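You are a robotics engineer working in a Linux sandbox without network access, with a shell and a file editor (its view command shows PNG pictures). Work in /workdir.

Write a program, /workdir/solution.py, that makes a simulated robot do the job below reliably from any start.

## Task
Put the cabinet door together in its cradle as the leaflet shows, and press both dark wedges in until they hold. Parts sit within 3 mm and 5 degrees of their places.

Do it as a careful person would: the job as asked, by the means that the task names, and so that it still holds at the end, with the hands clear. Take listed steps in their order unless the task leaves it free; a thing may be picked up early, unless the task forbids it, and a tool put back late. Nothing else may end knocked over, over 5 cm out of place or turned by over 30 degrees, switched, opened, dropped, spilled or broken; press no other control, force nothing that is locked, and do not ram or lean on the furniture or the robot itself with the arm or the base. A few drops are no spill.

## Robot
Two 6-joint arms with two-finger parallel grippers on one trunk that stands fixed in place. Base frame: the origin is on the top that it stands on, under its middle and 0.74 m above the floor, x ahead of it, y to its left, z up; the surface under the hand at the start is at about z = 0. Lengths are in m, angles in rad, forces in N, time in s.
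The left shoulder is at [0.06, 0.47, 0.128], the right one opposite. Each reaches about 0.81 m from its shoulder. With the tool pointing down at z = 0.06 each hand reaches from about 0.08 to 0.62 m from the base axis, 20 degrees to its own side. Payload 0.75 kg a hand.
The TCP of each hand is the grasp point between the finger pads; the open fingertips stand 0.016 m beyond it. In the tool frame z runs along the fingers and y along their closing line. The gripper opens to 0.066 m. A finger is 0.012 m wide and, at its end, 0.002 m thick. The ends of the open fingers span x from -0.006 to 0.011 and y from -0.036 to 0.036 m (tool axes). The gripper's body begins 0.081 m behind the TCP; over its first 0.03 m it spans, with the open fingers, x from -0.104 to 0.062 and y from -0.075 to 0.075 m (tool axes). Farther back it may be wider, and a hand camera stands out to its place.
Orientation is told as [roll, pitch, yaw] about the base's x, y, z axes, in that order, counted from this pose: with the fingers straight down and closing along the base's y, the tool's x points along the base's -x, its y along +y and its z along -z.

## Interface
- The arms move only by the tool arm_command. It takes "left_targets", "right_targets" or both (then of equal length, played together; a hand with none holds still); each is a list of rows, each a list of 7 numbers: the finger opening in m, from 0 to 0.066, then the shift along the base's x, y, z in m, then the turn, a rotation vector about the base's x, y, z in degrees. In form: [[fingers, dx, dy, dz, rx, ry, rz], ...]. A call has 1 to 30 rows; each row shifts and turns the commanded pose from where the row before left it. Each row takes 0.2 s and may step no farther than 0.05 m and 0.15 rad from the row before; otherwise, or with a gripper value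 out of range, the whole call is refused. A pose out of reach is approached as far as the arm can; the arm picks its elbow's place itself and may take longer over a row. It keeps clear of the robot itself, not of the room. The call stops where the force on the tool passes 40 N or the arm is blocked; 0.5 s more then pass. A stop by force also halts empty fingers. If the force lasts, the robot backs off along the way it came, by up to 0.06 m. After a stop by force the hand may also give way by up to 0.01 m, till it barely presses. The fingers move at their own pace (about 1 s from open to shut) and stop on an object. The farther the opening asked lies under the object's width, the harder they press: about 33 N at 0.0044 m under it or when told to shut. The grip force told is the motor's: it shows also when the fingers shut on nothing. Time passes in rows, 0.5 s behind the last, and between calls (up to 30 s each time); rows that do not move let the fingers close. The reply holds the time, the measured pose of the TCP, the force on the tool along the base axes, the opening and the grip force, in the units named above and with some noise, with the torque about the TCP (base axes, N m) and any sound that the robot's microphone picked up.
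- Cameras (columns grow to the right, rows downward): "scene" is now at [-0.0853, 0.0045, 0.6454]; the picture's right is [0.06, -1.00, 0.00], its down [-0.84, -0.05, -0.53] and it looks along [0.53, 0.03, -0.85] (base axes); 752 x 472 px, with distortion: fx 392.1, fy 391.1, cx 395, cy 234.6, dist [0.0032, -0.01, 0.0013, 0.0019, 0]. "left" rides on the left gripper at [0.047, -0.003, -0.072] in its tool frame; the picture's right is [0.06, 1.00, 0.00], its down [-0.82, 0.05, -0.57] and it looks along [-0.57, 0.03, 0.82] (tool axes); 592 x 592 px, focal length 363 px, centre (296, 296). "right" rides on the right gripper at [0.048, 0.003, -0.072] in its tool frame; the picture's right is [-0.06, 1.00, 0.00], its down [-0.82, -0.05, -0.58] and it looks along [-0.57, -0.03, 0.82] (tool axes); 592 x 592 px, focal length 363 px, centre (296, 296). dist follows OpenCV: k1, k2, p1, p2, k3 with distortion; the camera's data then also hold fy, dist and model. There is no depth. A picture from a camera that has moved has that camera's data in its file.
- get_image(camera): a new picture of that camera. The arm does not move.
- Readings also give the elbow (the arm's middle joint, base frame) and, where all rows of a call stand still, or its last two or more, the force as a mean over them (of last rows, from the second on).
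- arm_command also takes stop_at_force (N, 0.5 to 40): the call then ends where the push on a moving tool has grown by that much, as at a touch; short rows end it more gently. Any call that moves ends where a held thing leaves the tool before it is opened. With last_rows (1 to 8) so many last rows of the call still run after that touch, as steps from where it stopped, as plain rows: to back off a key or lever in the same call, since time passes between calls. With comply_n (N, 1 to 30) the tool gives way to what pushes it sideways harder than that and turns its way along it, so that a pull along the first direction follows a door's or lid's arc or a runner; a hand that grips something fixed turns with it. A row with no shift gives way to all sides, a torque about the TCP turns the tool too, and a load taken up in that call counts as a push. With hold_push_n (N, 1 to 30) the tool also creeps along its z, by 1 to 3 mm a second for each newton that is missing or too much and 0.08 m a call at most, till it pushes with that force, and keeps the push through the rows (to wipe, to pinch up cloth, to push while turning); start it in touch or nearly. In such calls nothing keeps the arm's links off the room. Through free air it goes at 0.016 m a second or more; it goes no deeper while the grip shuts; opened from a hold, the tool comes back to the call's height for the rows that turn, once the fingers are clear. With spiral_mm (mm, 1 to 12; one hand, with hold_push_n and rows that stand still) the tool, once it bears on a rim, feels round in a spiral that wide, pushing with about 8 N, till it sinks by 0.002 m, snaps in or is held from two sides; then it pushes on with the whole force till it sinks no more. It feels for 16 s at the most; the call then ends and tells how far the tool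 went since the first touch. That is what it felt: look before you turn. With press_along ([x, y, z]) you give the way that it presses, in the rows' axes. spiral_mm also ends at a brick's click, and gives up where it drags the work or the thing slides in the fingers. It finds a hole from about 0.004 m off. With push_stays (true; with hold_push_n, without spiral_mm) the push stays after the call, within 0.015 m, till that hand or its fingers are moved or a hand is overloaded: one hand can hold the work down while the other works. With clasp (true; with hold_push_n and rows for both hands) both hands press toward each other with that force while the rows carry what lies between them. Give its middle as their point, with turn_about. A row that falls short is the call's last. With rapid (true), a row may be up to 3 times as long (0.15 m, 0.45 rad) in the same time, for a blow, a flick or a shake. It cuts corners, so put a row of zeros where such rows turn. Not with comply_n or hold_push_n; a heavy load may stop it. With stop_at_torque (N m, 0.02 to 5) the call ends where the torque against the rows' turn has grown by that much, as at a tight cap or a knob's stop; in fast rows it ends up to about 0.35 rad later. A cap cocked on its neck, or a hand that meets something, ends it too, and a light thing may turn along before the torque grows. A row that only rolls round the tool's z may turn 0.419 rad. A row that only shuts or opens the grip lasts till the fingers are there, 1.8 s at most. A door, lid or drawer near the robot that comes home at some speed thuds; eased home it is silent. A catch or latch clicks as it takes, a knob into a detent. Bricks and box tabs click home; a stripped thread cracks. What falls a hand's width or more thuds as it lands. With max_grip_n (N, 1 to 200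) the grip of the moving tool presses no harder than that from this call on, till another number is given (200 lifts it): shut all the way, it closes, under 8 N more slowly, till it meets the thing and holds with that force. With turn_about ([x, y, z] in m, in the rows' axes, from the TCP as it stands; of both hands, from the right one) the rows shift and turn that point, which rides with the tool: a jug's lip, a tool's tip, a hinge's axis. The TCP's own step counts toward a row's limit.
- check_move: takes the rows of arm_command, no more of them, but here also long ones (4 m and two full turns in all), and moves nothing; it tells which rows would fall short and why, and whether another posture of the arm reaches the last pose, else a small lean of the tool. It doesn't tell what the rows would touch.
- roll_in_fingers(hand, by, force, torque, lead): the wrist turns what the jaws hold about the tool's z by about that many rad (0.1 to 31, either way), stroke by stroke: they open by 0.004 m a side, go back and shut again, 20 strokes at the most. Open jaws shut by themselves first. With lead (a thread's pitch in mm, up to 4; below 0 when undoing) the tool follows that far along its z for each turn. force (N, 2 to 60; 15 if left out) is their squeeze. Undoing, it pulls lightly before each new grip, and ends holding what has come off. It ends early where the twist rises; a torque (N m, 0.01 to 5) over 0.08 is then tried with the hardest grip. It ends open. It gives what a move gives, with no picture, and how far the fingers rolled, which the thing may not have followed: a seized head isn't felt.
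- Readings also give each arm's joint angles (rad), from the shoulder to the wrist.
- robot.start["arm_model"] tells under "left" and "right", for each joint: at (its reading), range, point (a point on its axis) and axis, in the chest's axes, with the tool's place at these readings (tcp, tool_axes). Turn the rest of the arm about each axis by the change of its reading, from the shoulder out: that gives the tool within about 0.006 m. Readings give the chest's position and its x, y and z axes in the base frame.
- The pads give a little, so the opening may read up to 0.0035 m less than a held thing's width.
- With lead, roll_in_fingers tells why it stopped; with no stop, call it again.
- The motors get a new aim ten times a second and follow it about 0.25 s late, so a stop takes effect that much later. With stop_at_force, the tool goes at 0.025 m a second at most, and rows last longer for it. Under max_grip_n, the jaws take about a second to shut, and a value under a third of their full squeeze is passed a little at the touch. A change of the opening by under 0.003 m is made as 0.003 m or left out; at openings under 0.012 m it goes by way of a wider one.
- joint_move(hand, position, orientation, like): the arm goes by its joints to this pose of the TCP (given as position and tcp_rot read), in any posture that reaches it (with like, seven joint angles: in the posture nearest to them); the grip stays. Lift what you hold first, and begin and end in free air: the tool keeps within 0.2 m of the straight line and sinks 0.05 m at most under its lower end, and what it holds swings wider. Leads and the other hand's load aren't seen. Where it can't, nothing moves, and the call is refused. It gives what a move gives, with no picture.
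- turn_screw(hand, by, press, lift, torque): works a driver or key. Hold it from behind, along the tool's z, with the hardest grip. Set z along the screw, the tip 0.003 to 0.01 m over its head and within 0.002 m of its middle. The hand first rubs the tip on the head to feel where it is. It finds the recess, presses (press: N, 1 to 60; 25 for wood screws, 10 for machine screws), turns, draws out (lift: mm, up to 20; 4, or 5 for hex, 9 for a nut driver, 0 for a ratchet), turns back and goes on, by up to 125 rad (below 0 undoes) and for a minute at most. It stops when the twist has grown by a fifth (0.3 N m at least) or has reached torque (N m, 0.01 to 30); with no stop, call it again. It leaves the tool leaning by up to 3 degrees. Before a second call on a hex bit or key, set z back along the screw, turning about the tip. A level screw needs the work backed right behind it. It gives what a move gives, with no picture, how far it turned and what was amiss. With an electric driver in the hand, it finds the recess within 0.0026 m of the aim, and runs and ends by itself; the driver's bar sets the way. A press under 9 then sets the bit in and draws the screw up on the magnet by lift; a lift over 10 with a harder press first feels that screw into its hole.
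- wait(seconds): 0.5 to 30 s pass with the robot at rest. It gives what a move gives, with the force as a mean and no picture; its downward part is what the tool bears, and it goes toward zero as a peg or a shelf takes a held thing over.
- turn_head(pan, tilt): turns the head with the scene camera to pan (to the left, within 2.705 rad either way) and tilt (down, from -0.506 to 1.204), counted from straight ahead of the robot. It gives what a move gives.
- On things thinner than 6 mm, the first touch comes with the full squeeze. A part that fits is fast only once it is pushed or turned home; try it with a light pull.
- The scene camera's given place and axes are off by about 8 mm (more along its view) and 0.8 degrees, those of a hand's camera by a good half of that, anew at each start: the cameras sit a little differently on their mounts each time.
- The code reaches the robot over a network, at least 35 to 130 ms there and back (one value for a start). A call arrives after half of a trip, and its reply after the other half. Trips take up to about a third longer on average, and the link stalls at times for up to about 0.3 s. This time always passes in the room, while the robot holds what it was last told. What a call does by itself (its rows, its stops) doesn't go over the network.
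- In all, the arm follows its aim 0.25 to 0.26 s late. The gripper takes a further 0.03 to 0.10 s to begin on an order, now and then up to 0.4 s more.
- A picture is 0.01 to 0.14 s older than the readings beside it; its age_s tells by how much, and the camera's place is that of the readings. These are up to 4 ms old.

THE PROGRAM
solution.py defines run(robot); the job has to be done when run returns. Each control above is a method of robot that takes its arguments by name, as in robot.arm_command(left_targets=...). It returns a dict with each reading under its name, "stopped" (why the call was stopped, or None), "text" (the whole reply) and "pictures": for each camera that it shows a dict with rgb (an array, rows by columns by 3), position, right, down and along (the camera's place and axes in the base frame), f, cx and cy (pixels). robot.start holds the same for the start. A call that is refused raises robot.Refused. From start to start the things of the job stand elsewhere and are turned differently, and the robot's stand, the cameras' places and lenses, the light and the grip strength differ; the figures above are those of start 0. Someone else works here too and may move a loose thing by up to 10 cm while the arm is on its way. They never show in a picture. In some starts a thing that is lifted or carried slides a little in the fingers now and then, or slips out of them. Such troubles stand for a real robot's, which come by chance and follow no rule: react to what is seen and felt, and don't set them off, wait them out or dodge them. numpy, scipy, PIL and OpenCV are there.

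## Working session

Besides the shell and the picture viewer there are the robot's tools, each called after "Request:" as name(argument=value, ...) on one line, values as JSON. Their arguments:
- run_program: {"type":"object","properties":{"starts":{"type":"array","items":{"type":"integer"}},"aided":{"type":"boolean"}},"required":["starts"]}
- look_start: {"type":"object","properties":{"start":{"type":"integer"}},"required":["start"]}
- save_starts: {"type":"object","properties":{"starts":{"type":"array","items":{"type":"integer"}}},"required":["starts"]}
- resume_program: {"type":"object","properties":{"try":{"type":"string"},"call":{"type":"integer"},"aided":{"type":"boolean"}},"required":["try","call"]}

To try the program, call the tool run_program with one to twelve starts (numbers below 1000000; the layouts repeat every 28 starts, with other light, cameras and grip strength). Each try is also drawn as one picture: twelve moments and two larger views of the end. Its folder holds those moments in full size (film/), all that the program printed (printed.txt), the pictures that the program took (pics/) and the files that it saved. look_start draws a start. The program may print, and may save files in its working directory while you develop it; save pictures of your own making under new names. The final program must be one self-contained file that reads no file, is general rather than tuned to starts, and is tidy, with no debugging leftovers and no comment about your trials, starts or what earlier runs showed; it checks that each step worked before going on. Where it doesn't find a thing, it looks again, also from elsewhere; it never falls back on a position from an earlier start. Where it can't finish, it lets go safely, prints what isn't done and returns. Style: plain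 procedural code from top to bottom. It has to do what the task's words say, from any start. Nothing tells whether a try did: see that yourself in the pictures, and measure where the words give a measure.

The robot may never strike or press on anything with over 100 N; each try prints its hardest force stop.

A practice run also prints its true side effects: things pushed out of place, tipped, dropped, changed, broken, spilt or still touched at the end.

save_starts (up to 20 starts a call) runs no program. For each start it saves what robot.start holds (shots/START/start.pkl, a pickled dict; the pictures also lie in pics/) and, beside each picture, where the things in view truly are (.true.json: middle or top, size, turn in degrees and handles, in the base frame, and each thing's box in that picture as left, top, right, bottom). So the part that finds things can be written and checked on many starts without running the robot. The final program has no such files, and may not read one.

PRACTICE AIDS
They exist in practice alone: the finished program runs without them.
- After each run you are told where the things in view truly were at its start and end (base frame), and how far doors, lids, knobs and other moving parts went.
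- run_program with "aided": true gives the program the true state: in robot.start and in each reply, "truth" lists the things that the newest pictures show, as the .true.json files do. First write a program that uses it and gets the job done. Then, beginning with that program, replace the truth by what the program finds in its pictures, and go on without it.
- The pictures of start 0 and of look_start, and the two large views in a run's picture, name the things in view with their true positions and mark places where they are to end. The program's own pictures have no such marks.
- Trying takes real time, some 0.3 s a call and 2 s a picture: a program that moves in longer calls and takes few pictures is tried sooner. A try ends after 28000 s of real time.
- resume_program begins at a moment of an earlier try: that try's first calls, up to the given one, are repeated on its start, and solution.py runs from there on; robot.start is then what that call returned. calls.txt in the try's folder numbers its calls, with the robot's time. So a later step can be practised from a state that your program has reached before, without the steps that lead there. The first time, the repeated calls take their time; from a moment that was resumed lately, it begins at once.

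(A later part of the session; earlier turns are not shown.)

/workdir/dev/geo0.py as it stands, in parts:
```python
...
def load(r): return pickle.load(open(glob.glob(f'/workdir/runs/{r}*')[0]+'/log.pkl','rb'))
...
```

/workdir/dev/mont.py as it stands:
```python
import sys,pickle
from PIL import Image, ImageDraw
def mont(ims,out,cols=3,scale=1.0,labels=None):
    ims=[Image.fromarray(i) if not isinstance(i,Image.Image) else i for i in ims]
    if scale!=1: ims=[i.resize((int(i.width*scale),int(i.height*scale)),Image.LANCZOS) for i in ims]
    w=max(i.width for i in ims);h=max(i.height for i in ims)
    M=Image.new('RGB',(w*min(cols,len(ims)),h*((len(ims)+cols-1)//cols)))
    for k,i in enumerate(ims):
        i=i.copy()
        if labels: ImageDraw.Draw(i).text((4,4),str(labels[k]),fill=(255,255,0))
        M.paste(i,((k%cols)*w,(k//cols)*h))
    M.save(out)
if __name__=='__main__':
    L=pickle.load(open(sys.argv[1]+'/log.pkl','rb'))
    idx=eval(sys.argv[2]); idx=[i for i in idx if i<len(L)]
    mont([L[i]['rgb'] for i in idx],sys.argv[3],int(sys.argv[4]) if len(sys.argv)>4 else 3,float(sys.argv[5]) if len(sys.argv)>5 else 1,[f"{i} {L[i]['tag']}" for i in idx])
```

```bash
cd /workdir && ls . dev runs && cat dev/xlib.py dev/kin0.py dev/e4.py
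```

```text
.:
dev
pics
runs
shots
solution.py
start0
v

dev:
ba.py
ba2.py
e1.py
e2.py
e3.py
e4.py
geo0.py
kin0.py
mont.py
vis0.py
xlib.py
zoom.py

runs:
002_start1
004_start1
005_start1
006_start1
007_start13
008_start1
008_start13
008_start14
008_start20
008_start6
008_start8
009_start1
009_start13
009_start20
009_start6
import numpy as np, pickle, cv2
from scipy.spatial.transform import Rotation as Rot
np.set_printoptions(precision=4,suppress=True,linewidth=200)
DOWN=np.diag([-1.,1.,-1.])
def rv(v): return Rot.from_rotvec(v).as_matrix()
def logr(R): return Rot.from_matrix(R).as_rotvec()
def pose(R,p):
    T=np.eye(4);T[:3,:3]=R;T[:3,3]=p;return T
def inv(T): return pose(T[:3,:3].T,-T[:3,:3].T@T[:3,3])
def tcp(r,h): return pose(Rot.from_euler('xyz',r[h+'_tcp_rot']).as_matrix()@DOWN,r[h+'_position'])
def rpy(R): return Rot.from_matrix(R@DOWN).as_euler('xyz')
def campose(p): 
    u,_,vt=np.linalg.svd(np.array([p['right'],p['down'],p['along']]).T)
    return pose(u@vt,p['position'])
def unit(v): v=np.array(v,float);return v/np.linalg.norm(v)
class X:
    def __init__(s,robot):
        s.robot=robot;s.r=robot.start;s.log=[];s.w={h:0.066 for h in('left','right')}
        s.mount={}
        for h in('left','right'):
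            p=s.r['pictures'].get(h) or robot.get_image(camera=h)['pictures'][h]
            s.mount[h]=inv(tcp(s.r,h))@campose(p)
    def call(s,name,**k):
        r=getattr(s.robot,name)(**k)
        if 'left_position' in r: s.r=r
        if r['stopped']: print('STOP',name,r['stopped'])
        return r
    def jm(s,h,T,**k):
        try: s.call('joint_move',hand=h,position=[float(a) for a in T[:3,3]],orientation=[float(a) for a in rpy(T[:3,:3])],**k);return True
        except s.robot.Refused as e: print('refused',h,T[:3,3],e);return False
    def rel(s,h,d=(0,0,0),w=(0,0,0),g=None,step=0.03,astep=0.12,hold=0,**k):
        if g is not None: s.w[h]=g
        n=max(1,int(np.ceil(max(np.linalg.norm(d)/step,np.linalg.norm(w)/astep))))
        rows=[[s.w[h]]+list(np.array(d,float)/n)+list(np.degrees(w)/n)]*n+[[s.w[h],0,0,0,0,0,0]]*hold
        for i in range(0,len(rows),30):
            r=s.call('arm_command',**{h+'_targets':[[float(a) for a in x] for x in rows[i:i+30]]},**k)
            if r['stopped']:break
        return r
    def go(s,h,T,**k):
        C=tcp(s.r,h); return s.rel(h,T[:3,3]-C[:3,3],logr(T[:3,:3]@C[:3,:3].T),**k)
    def shot(s,c,tag=''):
        r=s.robot.get_image(camera=c);p=dict(r['pictures'][c]);p['cam']=c;p['tag']=tag;p['truth']=r.get('truth')
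        p['r']={k:v for k,v in s.r.items() if k not in('pictures','truth','text')}
        s.log.append(p);return p
    def view(s,h,eye,at,down,tag='',**k):
        z=unit(np.array(at)-eye);x=unit(np.cross(down,z));y=np.cross(z,x)
        T=pose(np.array([x,y,z]).T,eye)@inv(s.mount[h])
        if s.jm(h,T,**k):
            s.call('wait',seconds=0.5);s.shot(h,tag)
    def show(s,h,tag=''):
        r=s.r;print(tag,r['clock'],h,r[h+'_position'],r[h+'_tcp_rot'],'F',r[h+'_contact_force'],r[h+'_torque'],'w',r[h+'_width'],r[h+'_grip_force'],'q',r[h+'_joint angles'])
    def save(s): pickle.dump(s.log,open('log.pkl','wb'))
def down(x,y,z,yaw=0,pitch=0,roll=0): return pose(Rot.from_euler('xyz',[roll,pitch,yaw]).as_matrix()@DOWN,[x,y,z])
SIGN={'left':-1,'right':1}
L1,A1,L2,L3=np.hypot(.3,.06),np.arctan2(.06,.3),.3,.1997
def ry(a): return rv([0,a,0])
def rz(a): return rv([0,0,a])
def fk(h,q):
    s=SIGN[h];R=rz(s*q[0])@ry(q[1]);p=np.array([.06,-s*.47,.128])+R@[.06,0,.3]
    R=R@ry(q[2]);p=p+R@[0,0,L2];R=R@rz(s*q[3])@ry(q[4])@rz(s*q[5]);return pose(R,p+R@[0,0,L3])
def ik(h,T):
    s=SIGN[h];w=T[:3,3]-L3*T[:3,2]-[.06,-s*.47,.128];d=np.linalg.norm(w)
    if d>L1+L2-.003: return None
    a=np.arctan2(w[1],w[0]);up=np.arctan2(np.hypot(w[0],w[1]),w[2])-np.arccos((L1*L1+d*d-L2*L2)/(2*L1*d))
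    bend=np.pi-np.arccos((L1*L1+L2*L2-d*d)/(2*L1*L2))
    M=(rz(a)@ry(up+bend)).T@T[:3,:3]
    q=np.array([s*a,up-A1,bend+A1,s*np.arctan2(M[1,2],M[0,2]),np.arccos(M[2,2]),s*np.arctan2(M[2,1],-M[2,0])])
    return q if (q>[-3,-1.8,.05,-3,-1.8,-3]).all() and (q<[3,1.2,3.1,3,2.17,3]).all() else None
def like(q): return [float(a) for a in (q[0],q[1],0,*q[2:])]
import time,os
def run(robot):
    t0=time.time();print('wall',t0,os.cpu_count(),os.getcwd())
    x=X(robot);rng=np.random.default_rng(int(x.r['left_position'][0]*1e4))
    for h in('left','right'):
        x.rel(h,(0,0,0.30-x.r[h+'_position'][2]))
    park={h:[0.0,-0.5,1.6,0,1.9,0] for h in SIGN}
    for h in SIGN: x.jm(h,fk(h,park[h]),like=like(park[h]))
    x.call('turn_head',pan=0.0,tilt=1.0);p=x.shot('scene','parked')
    c=(.28,0)
    for h in SIGN:
        s=SIGN[h];n=0
        while n<14:
            at=np.array([c[0],c[1]-s*rng.uniform(-.05,.25),.04])
            eye=np.array([rng.uniform(.12,.38),c[1]-s*rng.uniform(0,.42),rng.uniform(.28,.45)])
            z=unit(at-eye);xx=unit(np.cross(rng.normal(size=3),z))
            T=pose(np.array([xx,np.cross(z,xx),z]).T,eye)@inv(x.mount[h]);q=ik(h,T)
            if q is None or T[2,3]<.26 or abs(q[4])<.3 or abs(q[3])>2 or (T@[-.1,0,-.1,1])[2]<.22 or (T@[0,0,-.2,1])[0]<.1: continue
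            if x.jm(h,T,like=like(q)):
                p=x.shot(h,'cal');p['aim']=q;n+=1
        x.jm(h,fk(h,park[h]),like=like(park[h]))
    T=pose(rv([0.6,0,0])@down(0,0,0,np.pi/2)[:3,:3],[.28,-.05,.24]);h='right'
    x.jm(h,T,like=like(ik(h,T)));steps=[];x.shot(h,'step')
    for ax in range(3):
        for k,d in enumerate([1]*6+[-1]*12+[1]*6):
            v=np.zeros(3);v[ax]=d*.001;x.rel(h,v);steps.append((ax,d,x.r[h+'_position'],x.r[h+'_tcp_rot'],x.r[h+'_contact_force']))
            if k in(5,17): x.shot(h,'step')
    pickle.dump(steps,open('steps.pkl','wb'))
    x.save();print('wall',time.time(),time.time()-t0)
```

```bash
cd /workdir && cat dev/vis0.py dev/geo0.py
```

```text
import numpy as np, cv2
from scipy.spatial import ConvexHull
from scipy.spatial.transform import Rotation
from scipy.ndimage import gaussian_filter1d, maximum_filter1d
np.set_printoptions(precision=4,suppress=True,linewidth=200)
UNKNOWN,TABLE,GREY,WOOD,RED,BROWN,WHITE,ROBOT=range(8)
#            warmth low, high, brightness
LOOKS=np.array([[-1,1,0],[-.6,-.03,.62],[-.25,.05,.42],[.07,.7,.85],[.17,.9,.55],[.03,.9,.3],[-.15,.1,1.1],[-.25,.15,.15]])
def rotvec(v): return cv2.Rodrigues(np.asarray(v,float))[0]
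def logrot(R): return Rotation.from_matrix(R).as_rotvec()
def pose(R=np.eye(3),p=(0,0,0)):
    T=np.eye(4);T[:3,:3]=R;T[:3,3]=p;return T
def inverse(T): return pose(T[:3,:3].T,-T[:3,:3].T@T[:3,3])
def apply(T,p): return np.asarray(p)@T[:3,:3].T+T[:3,3]
def nudged(T,d): return pose(rotvec(d[3:])@T[:3,:3],T[:3,3]+d[:3])
def difference(A,B): return np.r_[A[:3,3]-B[:3,3],logrot(A[:3,:3]@B[:3,:3].T)]
def box(x0,x1,y0,y1,z0,z1): return np.array([[x,y,z] for x in(x0,x1) for y in(y0,y1) for z in(z0,z1)],float)
def hull_planes(v):
    eq=ConvexHull(v).equations
    return eq[np.unique(np.round(eq,5)+0.0,axis=0,return_index=True)[1]]
def make_shape(solids,material,dots=(),spacing=0.002):
    planes=[hull_planes(v) for v in solids]
    F=max(map(len,planes))
    P=np.array([np.vstack([p]+[p[:1]]*(F-len(p))) for p in planes])
    pts,dirs,ids=[],[],[]
    for s,(v,pl) in enumerate(zip(solids,planes)):
        on=np.abs(v@pl[:,:3].T+pl[:,3])<1e-6
        for i in range(len(v)):
            for j in range(i):
                L=np.linalg.norm(v[i]-v[j])
                if (on[i]&on[j]).sum()>=2 and L>0.003:
                    n=max(2,int(round(min(L/spacing,np.sqrt(L*0.03)/spacing))))
                    t=(0.0008+(L-0.0016)*(np.arange(n)+.5)/n)/L
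                    pts.append(v[j]+t[:,None]*(v[i]-v[j]));dirs.append(np.tile((v[i]-v[j])/L,(n,1)))
                    ids+= [(s,j,i,a) for a in t]
    pts,dirs,ids=np.vstack(pts),np.vstack(dirs),np.array(ids)
    a=np.cross(dirs,[.53,.31,.79]);a/=np.linalg.norm(a,axis=1)[:,None];b=np.cross(dirs,a)
    inside=np.zeros(len(pts))
    for t in (np.arange(48)+.37)*np.pi/24:
        q=pts+1e-4*(np.cos(t)*a+np.sin(t)*b)
        inside+=((np.einsum('sfk,pk->psf',P[:,:,:3],q)+P[:,:,3]).max(2)<0).any(1)
    keep=(np.abs(inside-24)>1.5)&(inside<47)
    pts,dirs,ids=pts[keep],dirs[keep],ids[keep]
    for k,(c,r) in enumerate(dots):
        t=np.arange(10)*np.pi/5
        pts=np.vstack([pts,np.array(c)+r*np.c_[np.cos(t),np.sin(t),0*t]]);dirs=np.vstack([dirs,np.c_[-np.sin(t),np.cos(t),0*t]])
        ids=np.vstack([ids,[(-1,k,0,x) for x in t]])
    allv=np.vstack(solids)
    return dict(planes=P,points=pts,dirs=dirs,ids=ids,low=allv.min(0),high=allv.max(0),material=material,dots=dots)
def cast(things,eye,rays):
    depth=np.where(rays[:,2]<-1e-6,-eye[2]/np.minimum(rays[:,2],-1e-6),9.)
    hit=eye+rays*depth[:,None]
    material=np.where((depth<5)&(hit[:,0]>-0.03)&(hit[:,0]<0.62)&(np.abs(hit[:,1])<0.58),TABLE,UNKNOWN)
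    normal=np.tile([0,0,1.],(len(rays),1));who=np.full(len(rays),-1)
    for k,(shape,T) in enumerate(things):
        o=(eye-T[:3,3])@T[:3,:3];d=rays@T[:3,:3]
        with np.errstate(divide='ignore',invalid='ignore'):
            t0,t1=(shape['low']-o)/d,(shape['high']-o)/d
            near,far=np.minimum(t0,t1).max(1),np.maximum(t0,t1).min(1)
            i=np.nonzero((near<=far)&(far>0)&(near<depth))[0]
            if not len(i): continue
            P=shape['planes'];slope=(d[i]@P[:,:,:3].reshape(-1,3).T).reshape(len(i),*P.shape[:2])
            slope[np.abs(slope)<1e-12]=1e-12
            t=-(P[:,:,:3]@o+P[:,:,3])/slope
        enter=np.where(slope<0,t,-9);face=enter.argmax(2);enter=enter.max(2)
        enter[(enter>np.where(slope>0,t,9).min(2))|(enter<=0)]=99
        s=enter.argmin(1);r=np.arange(len(i));t=enter[r,s];ok=t<depth[i]
        i,s,r,t=i[ok],s[ok],r[ok],t[ok]
        depth[i]=t;material[i]=shape['material'];who[i]=k
        normal[i]=P[s,face[r,s],:3]@T[:3,:3].T
        for c,rad in shape['dots']:
            material[i[np.linalg.norm(o+d[i]*t[:,None]-c,axis=1)<rad]]=WHITE
    return depth,material,normal,who
def prepare(p):
    rgb=p['rgb'];f=p['f'];c=np.array([p['cx'],p['cy']])-.5
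    if 'dist' in p:
        K=np.array([[f,0,c[0]],[0,p['fy'],c[1]],[0,0,1]]);K2=K.copy();K2[1,1]=f
        m=cv2.initUndistortRectifyMap(K,np.array(p['dist'],float),None,K2,rgb.shape[1::-1],cv2.CV_32FC1)
        rgb=cv2.remap(rgb,*m,cv2.INTER_CUBIC,borderMode=cv2.BORDER_REPLICATE)
    u,_,vt=np.linalg.svd(np.array([p['right'],p['down'],p['along']]).T)
    return dict(rgb=rgb,image=cv2.GaussianBlur(rgb.astype(np.float32),(0,0),0.6),f=f,c=c,pose=pose(u@vt,p['position']),told=pose(u@vt,p['position']))
def project(view,pts):
    q=(pts-view['pose'][:3,3])@view['pose'][:3,:3]
    return q[...,:2]/np.maximum(q[...,2:],1e-4)*view['f']+view['c'],q[...,2]
def rays_of(view,uv): return np.c_[(uv-view['c'])/view['f'],np.ones(len(uv))]@view['pose'][:3,:3].T
def edge_samples(view,things,which,gap=3.0):
    eye=view['pose'][:3,3];h,w=view['image'].shape[:2]
    X=np.vstack([apply(things[k][1],things[k][0]['points']) for k in which])
    D=np.vstack([things[k][0]['dirs']@things[k][1][:3,:3].T for k in which])
    owner=np.concatenate([np.full(len(things[k][0]['points']),k) for k in which])
    index=np.concatenate([np.arange(len(things[k][0]['points'])) for k in which])
    uv,z=project(view,X);t=project(view,X+1e-4*D)[0]-uv;L=np.linalg.norm(t,axis=1)
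    share=L*20/gap
    ok=(z>0.02)&(uv>3).all(1)&(uv<[w-4,h-4]).all(1)&(L>0.15e-4*view['f']/np.maximum(z,.02))&((index*0.618034)%1<share)
    i=np.nonzero(ok)[0]
    i=i[cast(things,eye,rays_of(view,uv[i]))[0]>z[i]-4e-4]
    t=t[i]/L[i,None];n=np.c_[t[:,1],-t[:,0]]
    d,m,nor,who=cast(things,eye,rays_of(view,np.vstack([uv[i]-1.3*n,uv[i]+1.3*n])))
    d,m,nor=d.reshape(2,-1),m.reshape(2,-1),nor.reshape(2,-1,3)
    light=np.log((LOOKS[m,2]+.01)*(0.62+0.38*np.maximum(nor[...,2],-.5)))
    step=np.where((m!=UNKNOWN).all(0),light[1]-light[0],0)
    plain=(m[0]==m[1])&((nor[0]*nor[1]).sum(1)>0.98)
    k=~(plain&(np.abs(d[0]-d[1])<0.003+0.01*z[i]))
    return dict(X=X[i][k],uv=uv[i][k],n=n[k],owner=owner[i][k],index=index[i][k],sides=m[:,k],step=step[k],z=z[i][k])
def profiles(view,s,reach):
    off=np.arange(-2*reach-4,2*reach+5)*0.5
    n=s['n'];t=np.c_[-n[:,1],n[:,0]];col=0
    base=s['uv'][:,None]+off[None,:,None]*n[:,None]
    for a in(-1.5,0,1.5):
        q=(base+a*t[:,None]).astype(np.float32)
        col=col+cv2.remap(view['image'],q[...,0],q[...,1],cv2.INTER_LINEAR,borderMode=cv2.BORDER_REPLICATE)/3
    lum=col.mean(2);warm=(col[...,0]-col[...,2])/(col[...,0]+col[...,2]+8)
    g=col[:,6:-2]-col[:,2:-6]
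    raw=np.sqrt((g*g).mean(2))
    strength=raw/(np.maximum(lum[:,:-8],lum[:,8:])*0.7+45)
    value=strength/(strength+0.08)*np.clip(strength/0.04-.5,0,1)
    for side,sl in((0,np.s_[:,:-8]),(1,np.s_[:,8:])):
        lo,hi=LOOKS[s['sides'][side],:2].T[:,:,None]
        slack=3/(lum[sl]+3)
        value=value*np.clip(1-(np.maximum(lo-warm[sl],warm[sl]-hi)-slack*.3)/0.08,0.05,1)
    same=(s['sides'][0]==s['sides'][1])|(s['sides']==WHITE).any(0)
    wrong=(np.abs(s['step'])>0.25)[:,None]&(g.mean(2)*s['step'][:,None]<0)
    value=np.where(wrong,value*np.where(same,0.3,0.7)[:,None],value)
    peak=(raw[:,1:-1]>=raw[:,:-2])&(raw[:,1:-1]>raw[:,2:])
    fine=0.5*(raw[:,:-2]-raw[:,2:])/np.minimum(raw[:,:-2]-2*raw[:,1:-1]+raw[:,2:],-1e-6)
    return off[5:-5],value[:,1:-1]*peak,0.5*np.clip(fine,-.5,.5)
def jacobian(view,s,centre):
    R=view['pose'][:3,:3];xy=(s['uv']-view['c'])/view['f']
    g=(np.c_[s['n'],-(s['n']*xy).sum(1)]*view['f']/s['z'][:,None])@R.T
    return np.c_[g,np.cross(s['X']-centre,g)]
def spread(value,width):
    k=int(3*width*2)+1;x=np.arange(-k,k+1)*.5
    out=np.zeros_like(value);P=np.pad(value,((0,0),(k,k)))
    w=np.exp(-.5*(x/width)**2)
    for j in range(2*k+1): np.maximum(out,P[:,j:j+value.shape[1]]*w[j],out=out)
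    return out
def search(J,value,root,rng,count=1500):
    A=(J@root).astype(np.float32);mid=value.shape[1]//2;rows=np.arange(len(J))*value.shape[1]
    scale=np.sqrt((A*A).sum(1).mean());d=root.shape[1]
    x=np.vstack([np.zeros(d),rng.normal(size=(count,d))*rng.uniform(.5,1.3,(count,1))])
    H=A.T@A/len(A);width=max(scale/3,1.0)
    while True:
        v=spread(value,width).ravel()
        for _ in range(2):
            i=np.clip((x.astype(np.float32)@A.T*2+mid+.5).astype(np.int32),0,value.shape[1]-1)
            sc=v[i+rows].mean(1)-0.002*(x*x).sum(1)
            best=x[np.argsort(-sc)[:40]]
            C=np.linalg.cholesky(np.linalg.inv(H/(0.6*width)**2+4*np.eye(d)))
            x=np.vstack([best,np.repeat(best,12,0)+rng.normal(size=(480,d))@C.T*rng.uniform(.2,1,(480,1))])
        if width<=1.0: return root@best[0],sc.max()
        width=max(width*0.65,1.0)
def matches(off,value,fine,width):
    w=value*np.exp(-.5*(off/width)**2);k=w.argmax(1);r=np.arange(len(k))
    return off[k]+fine[r,k],value[r,k]*(w[r,k]>0.01)
def locate(view,things,which,sig_p,sig_r,rng):
    prior=view['pose'].copy();root=np.diag([sig_p]*3+[sig_r]*3)
    for shrink in(1,.4):
        s=edge_samples(view,things,which,gap=8)
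        if len(s['X'])<20: return 0
        J=-jacobian(view,s,view['pose'][:3,3])
        reach=int(min(90,3*np.sqrt(((J@root*shrink)**2).sum(1).mean())+4))
        off,value,fine=profiles(view,s,reach)
        d,sc=search(J,value,root*shrink,rng);view['pose']=nudged(view['pose'],d)
    for width in(3,2,1.2,1):
        s=edge_samples(view,things,which);J=-jacobian(view,s,view['pose'][:3,3])
        e,w=matches(*profiles(view,s,6),width)
        W=np.linalg.inv(root@root);d=np.zeros(6)
        for _ in range(4):
            ww=w/(1+((e-J@d)/(.5*width))**2)**2
            d=np.linalg.solve(J.T@(J*ww[:,None])+W,J.T@(ww*e)-W@difference(view['pose'],prior))
        view['pose']=nudged(view['pose'],d)
    return float(np.mean(w*(np.abs(e-J@d)<1)))
def overlay(view,things,which,scale=2):
    s=edge_samples(view,things,which,gap=2);im=cv2.resize(view['rgb'],None,fx=scale,fy=scale,interpolation=cv2.INTER_CUBIC)
    if len(s['X']):
        e,w=matches(*profiles(view,s,4),1.5)
        for uv,a,b in zip(s['uv'],e,w):
            cv2.circle(im,tuple(int(round(x)) for x in (uv+.5)*scale-.5),1,(0,255,0) if b>.2 and abs(a)<.7 else (255,0,255),-1)
    return im
from vis0 import *
import pickle,glob
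G=dict(g=.004,gd=.009,mh=.0135,pitch=.15,cw=.035,cl=.22,ch=.035,dx=.024,dy=.19,dr=.004,
 rx=0.,ry=.31,rw=.11,rl=.025,rh=.05,rs=.08,rsl=.015,rsw=.0045,
 px=.051,py=-.33,pw=.054,pl=.073,ph=.055,psw=.009,psl=.062,
 wx=-.065,wy=-.31,ww=.017,wl=.042,wh=.022,
 body=.06,tw=.013,tt=.0037,tc=.0018,tl=.003,rg=.004,rgd=.009,rlen=.104,
 ug=.004,ugd=.009,umh=.0135,uo=.175,uo0=.169,
 pt=.003,pc=.002,pcl=.003,ptw=.01,pbw=.028,
 w0=.0035,wt=.0035,wt0=.0035)
def slotted(x0,x1,y0,y1,z0,z1,xa,xb,slots,zs):
    out=[box(x0,xa,y0,y1,z0,z1),box(xb,x1,y0,y1,z0,z1)];e=[y0]+list(slots)+[y1]
    return out+[box(xa,xb,e[i],e[i+1],zs[0],zs[1]) for i in range(0,len(e),2)]
def swap(l,dx,dy): return [v[:,[1,0,2]]+[dx,dy,0] for v in l]
def solids(G):
    g=type('g',(),G);S={}
    m=[c+s*g.mh for c in(-g.pitch,0,g.pitch) for s in(-1,1)]
    S['lower']=slotted(-.01,.01,-.2,.2,.012,.057,-g.g,g.g,m,(.012,.057-g.gd)),WOOD,()
    S['cradle']=[box(-g.cw,-.01,-g.cl,g.cl,0,g.ch),box(.01,g.cw,-g.cl,g.cl,0,g.ch),box(-.01,.01,.2,g.cl,0,g.ch),box(-.01,.01,-g.cl,-.2,0,g.ch),box(-.01,.01,-.2,.2,0,.012)],GREY,[((a*g.dx,b*g.dy,g.ch),g.dr) for a in(-1,1) for b in(-1,0,1)]
    S['rrack']=swap(slotted(-g.rl,g.rl,-g.rw,g.rw,0,g.rh,-g.rsw,g.rsw,[c+s*g.rsl for c in(-g.rs,0,g.rs) for s in(-1,1)],(0,g.rh)),g.rx,g.ry),WOOD,()
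    S['prack']=swap(slotted(-g.pl,g.pl,-g.pw,g.pw,0,g.ph,-g.psl,g.psl,[c+s*g.psw for c in(-.032,.032) for s in(-1,1)],(0,g.ph)),g.px,g.py),WOOD,()
    S['wblock']=[box(g.wx-g.ww,g.wx+g.ww,g.wy-g.wl,g.wy+g.wl,0,g.wh)],WOOD,()
    ten=[np.vstack([box(-g.tt,g.tt,-g.tw,g.tw,s*g.body,s*(g.rlen-g.tl)),box(-g.tt+g.tc,g.tt-g.tc,-g.tw+g.tc,g.tw-g.tc,s*g.rlen,s*g.rlen)[::2]]) for s in(-1,1)]
    ch=[box(s*g.rg,s*.01,-.0225,.0225,-g.body,g.body) for s in(-1,1)]
    S['end']=ch+[box(-g.rg,g.rg,-.0225,.0225-g.rgd,-g.body,g.body)]+ten,WOOD,()
    S['mid']=ch+[box(-g.rg,g.rg,-.0225+g.rgd,.0225-g.rgd,-g.body,g.body)]+ten,WOOD,()
    S['upper']=slotted(-.01,.01,-.2,.2,-.0225,.0225,-g.ug,g.ug,[-g.uo,-g.pitch+g.umh,-g.umh,g.umh,g.pitch-g.umh,g.uo],(-.0225+g.ugd,.0225)),WOOD,()
    up=S['upper'][0]
    for v in(up[2],up[-1]):
        k=(np.abs(np.abs(v[:,1])-g.uo)<1e-9)&(v[:,2]<0);v[k,1]=np.sign(v[k,1])*g.uo0
    a,b=.0605,.068
    S['panel']=[np.vstack([box(-g.pt,g.pt,-a+g.pcl,a-g.pcl,-b+g.pcl,b-g.pcl),box(-g.pt+g.pc,g.pt-g.pc,-a,a,-b,b)]),np.vstack([box(-g.pt,g.pt,-a+g.ptw,a-g.ptw,-b+g.ptw,b-g.ptw),box(-.008,.008,-a+g.pbw,a-g.pbw,-b+g.pbw,b-g.pbw)])],RED,()
    S['wedge']=[np.vstack([box(-g.wt,g.wt,-.006,.006,.024,.024)[::2],box(-g.wt0,g.wt0,-g.w0,g.w0,-.024,-.024)[::2]])],BROWN,()
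    return S
def shapes(G): return {k:make_shape(*v) for k,v in solids(G).items()}
def load(r): return pickle.load(open(glob.glob(f'/workdir/runs/{r}*')[0]+'/log.pkl','rb'))
RAILFRAME=np.array([[0,1,0],[-1,0,0],[0,0,1.]]).T   # my part frame: x thickness, y width, z length
def truth_things(truth,SH,cradle=None):
    low=[t for t in truth if t['name']=='lower stile']
    c=cradle if cradle is not None else low[0]['centre']
    C=pose(p=(c[0],c[1],0));th={k:(SH[k],C) for k in('lower','cradle','rrack','prack','wblock')}
    for i,t in enumerate(truth):
        R=rotvec([0,0,np.radians(t['yaw']-90)])@rotvec([0,np.radians(t['tilt'] if t['tilt']>5 else 0),0])
        k={'upper stile':'upper','end rail':'mid','middle rail':'mid','raised panel':'panel','dark wedge':'wedge'}.get(t['name'])
        if k: th[k+str(i)]=(SH[k],pose(R,t['centre']))
    return th
if __name__=='__main__':
    from mont import mont
    import time
    SH=shapes(G);print({k:len(v['points']) for k,v in SH.items()})
    L=load('005');rng=np.random.default_rng(0);ims=[]
    import json
    truth=json.load(open('/workdir/shots/1/pics/000_scene.true.json'))['things']
    th=list(truth_things(truth,SH).values())
    for p in L:
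        v=prepare(p);t=time.time()
        sc=locate(v,th,range(len(th)),.008,.04,rng)
        d=difference(v['pose'],v['told']);print(p['tag'],round(sc,2),d[:3]*1000,np.degrees(d[3:]),time.time()-t)
        ims.append(overlay(v,th,range(len(th)),1))
    mont([ims[i] for i in(0,4,6,7,8,9,10,11,13)],'/workdir/v/a.png',3)
```

```bash
cd /workdir && cat dev/ba.py dev/ba2.py; python3 -c "
import pickle
G=pickle.load(open('/tmp/ba1.pkl','rb'))
print(type(G)); print(G[0] if isinstance(G,(tuple,list)) else G)
" | head -50; python3 - <<'E'
import pickle,numpy as np
np.set_printoptions(precision=2,suppress=True,linewidth=200)
for s in (1,13):
    st=pickle.load(open(f'/workdir/runs/009_start{s}/steps.pkl','rb'))
    p0=np.array(st[0][2])
    for ax in range(3):
        print(s,ax,np.array([ (np.array(x[2])-p0)[ax]*1000 for x in st if x[0]==ax]))
    print(np.array([x[4] for x in st])[::6].T)
E
```

```text
from geo0 import *
import json,sys
from mont import mont
G.update(rx=.02,ry=.30,wl=.044,wh=.024,ph=.052)
rng=np.random.default_rng(0)
SH=shapes(G)
views=[];objs={}
def add_run(r,start,idx,drop=()):
    L=load(r);truth=json.load(open(f'/workdir/shots/{start}/pics/000_scene.true.json'))['things']
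    th=truth_things(truth,SH)
    names={}
    for k,(sh,T) in th.items():
        kind=[n for n in SH if SH[n] is sh][0]
        objs[r+k]=dict(kind=kind,T=T,free=k[-1].isdigit())
        names[k]=r+k
    for i in idx:
        v=prepare(L[i]);v['objs']=[n for k,n in names.items() if k not in drop];v['name']=f'{r}:{i}'
        v['ok']=locate(v,[(SH[objs[n]['kind']],objs[n]['T']) for n in v['objs']],range(len(v['objs'])),.008,.05,rng);views.append(v)
def add_held(r,i,kind,hand,inhand,sp=.015,sr=.08):
    p=load(r)[i];v=prepare(p)
    T=pose(Rotation.from_euler('xyz',p['r'][hand+'_tcp_rot']).as_matrix()@np.diag([-1,1,-1.]),p['r'][hand+'_position'])@inhand
    T[2,3]+=1;v['pose'][2,3]+=1
    n=f'{r}h{i}';objs[n]=dict(kind=kind,T=T,free=False);v['objs']=[n];v['name']=f'{r}:{i}'
    best=None;p0=v['pose'].copy()
    for t in range(10):
        v['pose']=p0.copy()
        if t: v['pose']=nudged(p0,rng.normal(size=6)*np.r_[[sp*.5]*3,[sr*.3]*3])
        sc=locate(v,[(SH[kind],T)],[0],sp,sr,rng)
        if best is None or sc>best[0]: best=sc,v['pose']
    v['ok'],v['pose']=best;views.append(v)
add_run('005',1,range(12))
add_run('007',13,[0,12],drop=('upper0',));views.pop();views.pop()
add_run('007',13,[13,14]);add_run('007',13,[20,21],drop=('wedge6',))
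RH=pose(np.array([[0,0,1.],[0,1,0],[-1,0,0]]).T,(0,0,.007))
for i in(6,7,8,10): add_held('006',i,'end','left',RH)
for i in(11,12,13,14): add_held('006',i,'end','left',RH@pose(rotvec([0,0,np.pi])))
UH=pose(np.array([[0,1,0.],[1,0,0],[0,0,-1]]).T,(0,0,.01))
for i in(8,9,10,11,0,1,3): add_held('007',i,'upper','left',UH if i>0 else UH@pose(p=(0,0,-.08)))
for i in(25,27,28,22): add_held('007',i,'panel','right',UH@pose(p=(0,0,-.04)))
for i in(17,18,19): add_held('007',i,'wedge','right',UH@pose(p=(0,0,-.014)),.015,.05)
pickle.dump((G,views,objs),open('/tmp/ba0.pkl','wb'))
print([(v['name'],round(v['ok'],2)) for v in views])
ims=[overlay(v,[(SH[objs[n]['kind']],objs[n]['T']) for n in v['objs']],range(len(v['objs'])),1)[100:480,130:460] for v in views[16:]]
mont(ims,'/workdir/v/a.png',6,1,[v['name'] for v in views[16:]])
from geo0 import *
from mont import mont
G0,views,objs=pickle.load(open('/tmp/ba0.pkl','rb'));G.update(G0)
views=[v for v in views if v['name'] not in('006:13','007:22','007:17')]
keys=list(G)
def pts_of(sol,ids):
    out=np.zeros((len(ids),3))
    for k,(s,j,i,t) in enumerate(ids):
        if s>=0: v=sol[0][int(s)];out[k]=v[int(j)]+t*(v[int(i)]-v[int(j)])
        else: c,r=sol[2][int(j)];out[k]=np.array(c)+r*np.array([np.cos(t),np.sin(t),0])
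    return out
free=[n for n in objs if objs[n]['free']]
for it,width in enumerate([6,5,4,3,3,2,2,1.5,1.2,1,1,1]):
    SH=shapes(G);S0=solids(G);dP={}
    for k in SH:
        base=SH[k]['points'];d=np.zeros((len(base),3,len(keys)))
        for a,key in enumerate(keys):
            S1=solids({**G,key:G[key]+1e-6})[k]
            if any(np.abs(x-y).max()>0 for x,y in zip(S1[0],S0[k][0])) or S1[2]!=S0[k][2]: d[:,:,a]=(pts_of(S1,SH[k]['ids'])-base)/1e-6
        dP[k]=d
    N=len(keys)+6*len(views)+6*len(free);rows=[];E=[];W=[]
    for vi,v in enumerate(views):
        th=[(SH[objs[n]['kind']],objs[n]['T']) for n in v['objs']]
        s=edge_samples(v,th,range(len(th)),gap=2.5)
        e,w=matches(*profiles(v,s,int(2*width+2)),width)
        J=np.zeros((len(e),N));Jc=jacobian(v,s,v['pose'][:3,3])
        J[:,len(keys)+6*vi:len(keys)+6*vi+6]=-Jc
        for k,n in enumerate(v['objs']):
            m=s['owner']==k;T=objs[n]['T']
            J[m,:len(keys)]=np.einsum('pi,pia->pa',Jc[m,:3]@T[:3,:3],dP[objs[n]['kind']][s['index'][m]])
            if n in free:
                o=len(keys)+6*len(views)+6*free.index(n);J[m,o:o+6]=jacobian(v,s,T[:3,3])[m]
        rows.append(J[w>.1]);E.append(e[w>.1]);W.append(w[w>.1])
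    J,e,w=np.vstack(rows),np.concatenate(E),np.concatenate(W)
    P=np.diag(1/np.r_[[.0005]*len(keys),([.002]*3+[.01]*3)*len(views),([.0005]*3+[.01]*3)*len(free)]**2);d=np.zeros(N)
    for _ in range(5):
        ww=w/(1+((e-J@d)/(.6*width))**2)**2
        H=J.T@(J*ww[:,None])+P;d=np.linalg.solve(H,J.T@(ww*e))
    for a,key in enumerate(keys): G[key]+=d[a]
    for vi,v in enumerate(views): v['pose']=nudged(v['pose'],d[len(keys)+6*vi:][:6])
    for k,n in enumerate(free): objs[n]['T']=nudged(objs[n]['T'],d[len(keys)+6*len(views)+6*k:][:6])
    print(it,np.median(np.abs(e-J@d)))
sd=np.sqrt(np.diag(np.linalg.inv(H)))
print(', '.join(f'{k}={G[k]*1000:.2f}({sd[a]*1000:.2f})' for a,k in enumerate(keys)))
for n in free:
    if 'panel' in n or 'wedge' in n: print(n,objs[n]['T'][:3,3],np.degrees(logrot(objs[n]['T'][:3,:3])))
pickle.dump((G,views,objs),open('/tmp/ba1.pkl','wb'))
for v in views[:16]:
    d=difference(v['pose'],v['told']);print(v['name'],(d[:3]*1000).round(1),np.degrees(d[3:]).round(2))
<class 'tuple'>
{'g': np.float64(0.003901056700974205), 'gd': np.float64(0.00889260029159215), 'mh': np.float64(0.013693857942965057), 'pitch': np.float64(0.14976639445708778), 'cw': np.float64(0.03581055245172951), 'cl': np.float64(0.2199296710964553), 'ch': np.float64(0.035735081022160615), 'dx': np.float64(0.024111818340322045), 'dy': np.float64(0.189957910962076), 'dr': np.float64(0.0037460520863918448), 'rx': np.float64(0.0200583829820386), 'ry': np.float64(0.3003085374434671), 'rw': np.float64(0.1048744218196784), 'rl': np.float64(0.024933165048856207), 'rh': np.float64(0.04636598700716481), 'rs': np.float64(0.07517482223929955), 'rsl': np.float64(0.014121073417471233), 'rsw': np.float64(0.0040647096532594644), 'px': np.float64(0.05024903847049211), 'py': np.float64(-0.33054197222288156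), 'pw': np.float64(0.055021695622527345), 'pl': np.float64(0.07527637203407404), 'ph': np.float64(0.04908228599637148), 'psw': np.float64(0.007745158812491738), 'psl': np.float64(0.06105286242301213), 'wx': np.float64(-0.06506037503343659), 'wy': np.float64(-0.31032399565180147), 'ww': np.float64(0.017078841318360714), 'wl': np.float64(0.04516880487359128), 'wh': np.float64(0.02096563546329892), 'body': np.float64(0.059993537389120666), 'tw': np.float64(0.013523481794583871), 'tt': np.float64(0.0037667637321828966), 'tc': np.float64(0.001893845064822021), 'tl': np.float64(0.002783049569284283), 'rg': np.float64(0.004054631909733038), 'rgd': np.float64(0.007424811074460311), 'rlen': np.float64(0.10434699021989437), 'ug': np.float64(0.00403200017881389), 'ugd': np.float64(0.008545315603673297), 'umh': np.float64(0.013402339482131216), 'uo': np.float64(0.17423635795140588), 'uo0': np.float64(0.1679480360683863), 'pt': np.float64(0.0034114826151797092), 'pc': np.float64(0.0028701204512595942), 'pcl': np.float64(0.003986937933946935), 'ptw': np.float64(0.011329896716235377), 'pbw': np.float64(0.028013137380520844), 'w0': np.float64(0.0029876158689095657), 'wt': np.float64(0.003748964807313406), 'wt0': np.float64(0.003633292489934853)}
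1 0 [ 0.   0.   0.9  1.   3.   3.1  3.2  3.3  3.3  3.4  3.   2.5  1.7  0.5  0.2 -1.8 -2.3 -2.9 -3.1 -3.1 -3.1 -3.3 -2.9 -1.5]
1 1 [ 1.4  2.1  2.3  3.3  4.2  5.2  5.3  5.3  5.4  5.4  4.8  4.6  4.2  3.7  2.7  1.3  0.5 -0.9 -1.  -1.  -1.  -0.7 -0.6 -0.2]
1 2 [-0.7  0.   0.5  2.3  2.9  4.   4.1  4.3  4.7  4.9  4.8  3.9  3.9  2.6  2.1  0.9  0.1 -1.5 -1.6 -1.8 -1.9 -2.4 -2.6 -2.9]
[[-1.5 -1.8  0.7  0.6 -0.8 -1.1  2.1  1.4 -0.3 -0.5  0.1  0.1]
 [-1.4 -1.6  1.1  1.6 -1.1 -1.4  2.9  2.9 -1.9 -1.4  0.3  0.6]
 [-0.3 -1.   0.7  0.4 -0.9 -0.4  0.2 -1.  -1.4 -1.2  1.9  0.2]]
13 0 [ 0.   0.5  0.6  0.4  0.6  1.3  2.   2.   2.1  2.1  2.3  2.5  1.6 -0.1 -0.8 -1.1 -1.5 -2.2 -2.4 -2.4 -2.5 -2.5 -2.6 -2.6]
13 1 [3.7 3.7 5.  5.9 6.8 6.9 7.  7.  7.1 7.  6.7 6.5 5.6 5.  4.9 2.8 1.7 1.1 1.  0.8 0.8 0.7 0.8 1. ]
13 2 [-2.5 -1.8 -0.4  0.6  2.5  3.4  3.9  4.3  4.7  4.7  4.3  4.1  2.7  2.   0.9  0.7 -0.1 -1.3 -1.4 -1.7 -1.7 -2.1 -2.5 -2.1]
[[-1.5 -1.   2.8  2.3 -1.  -1.8  2.   1.8 -0.7 -0.7  0.4  0.6]
 [-2.6 -2.9  2.4  1.9 -1.4 -1.6  3.2  1.1 -1.1 -1.5  1.1  0.8]
 [-0.1 -1.8  0.7 -0.2 -1.7 -1.5  1.8  1.8 -0.6 -1.8  1.2  0.2]]
```

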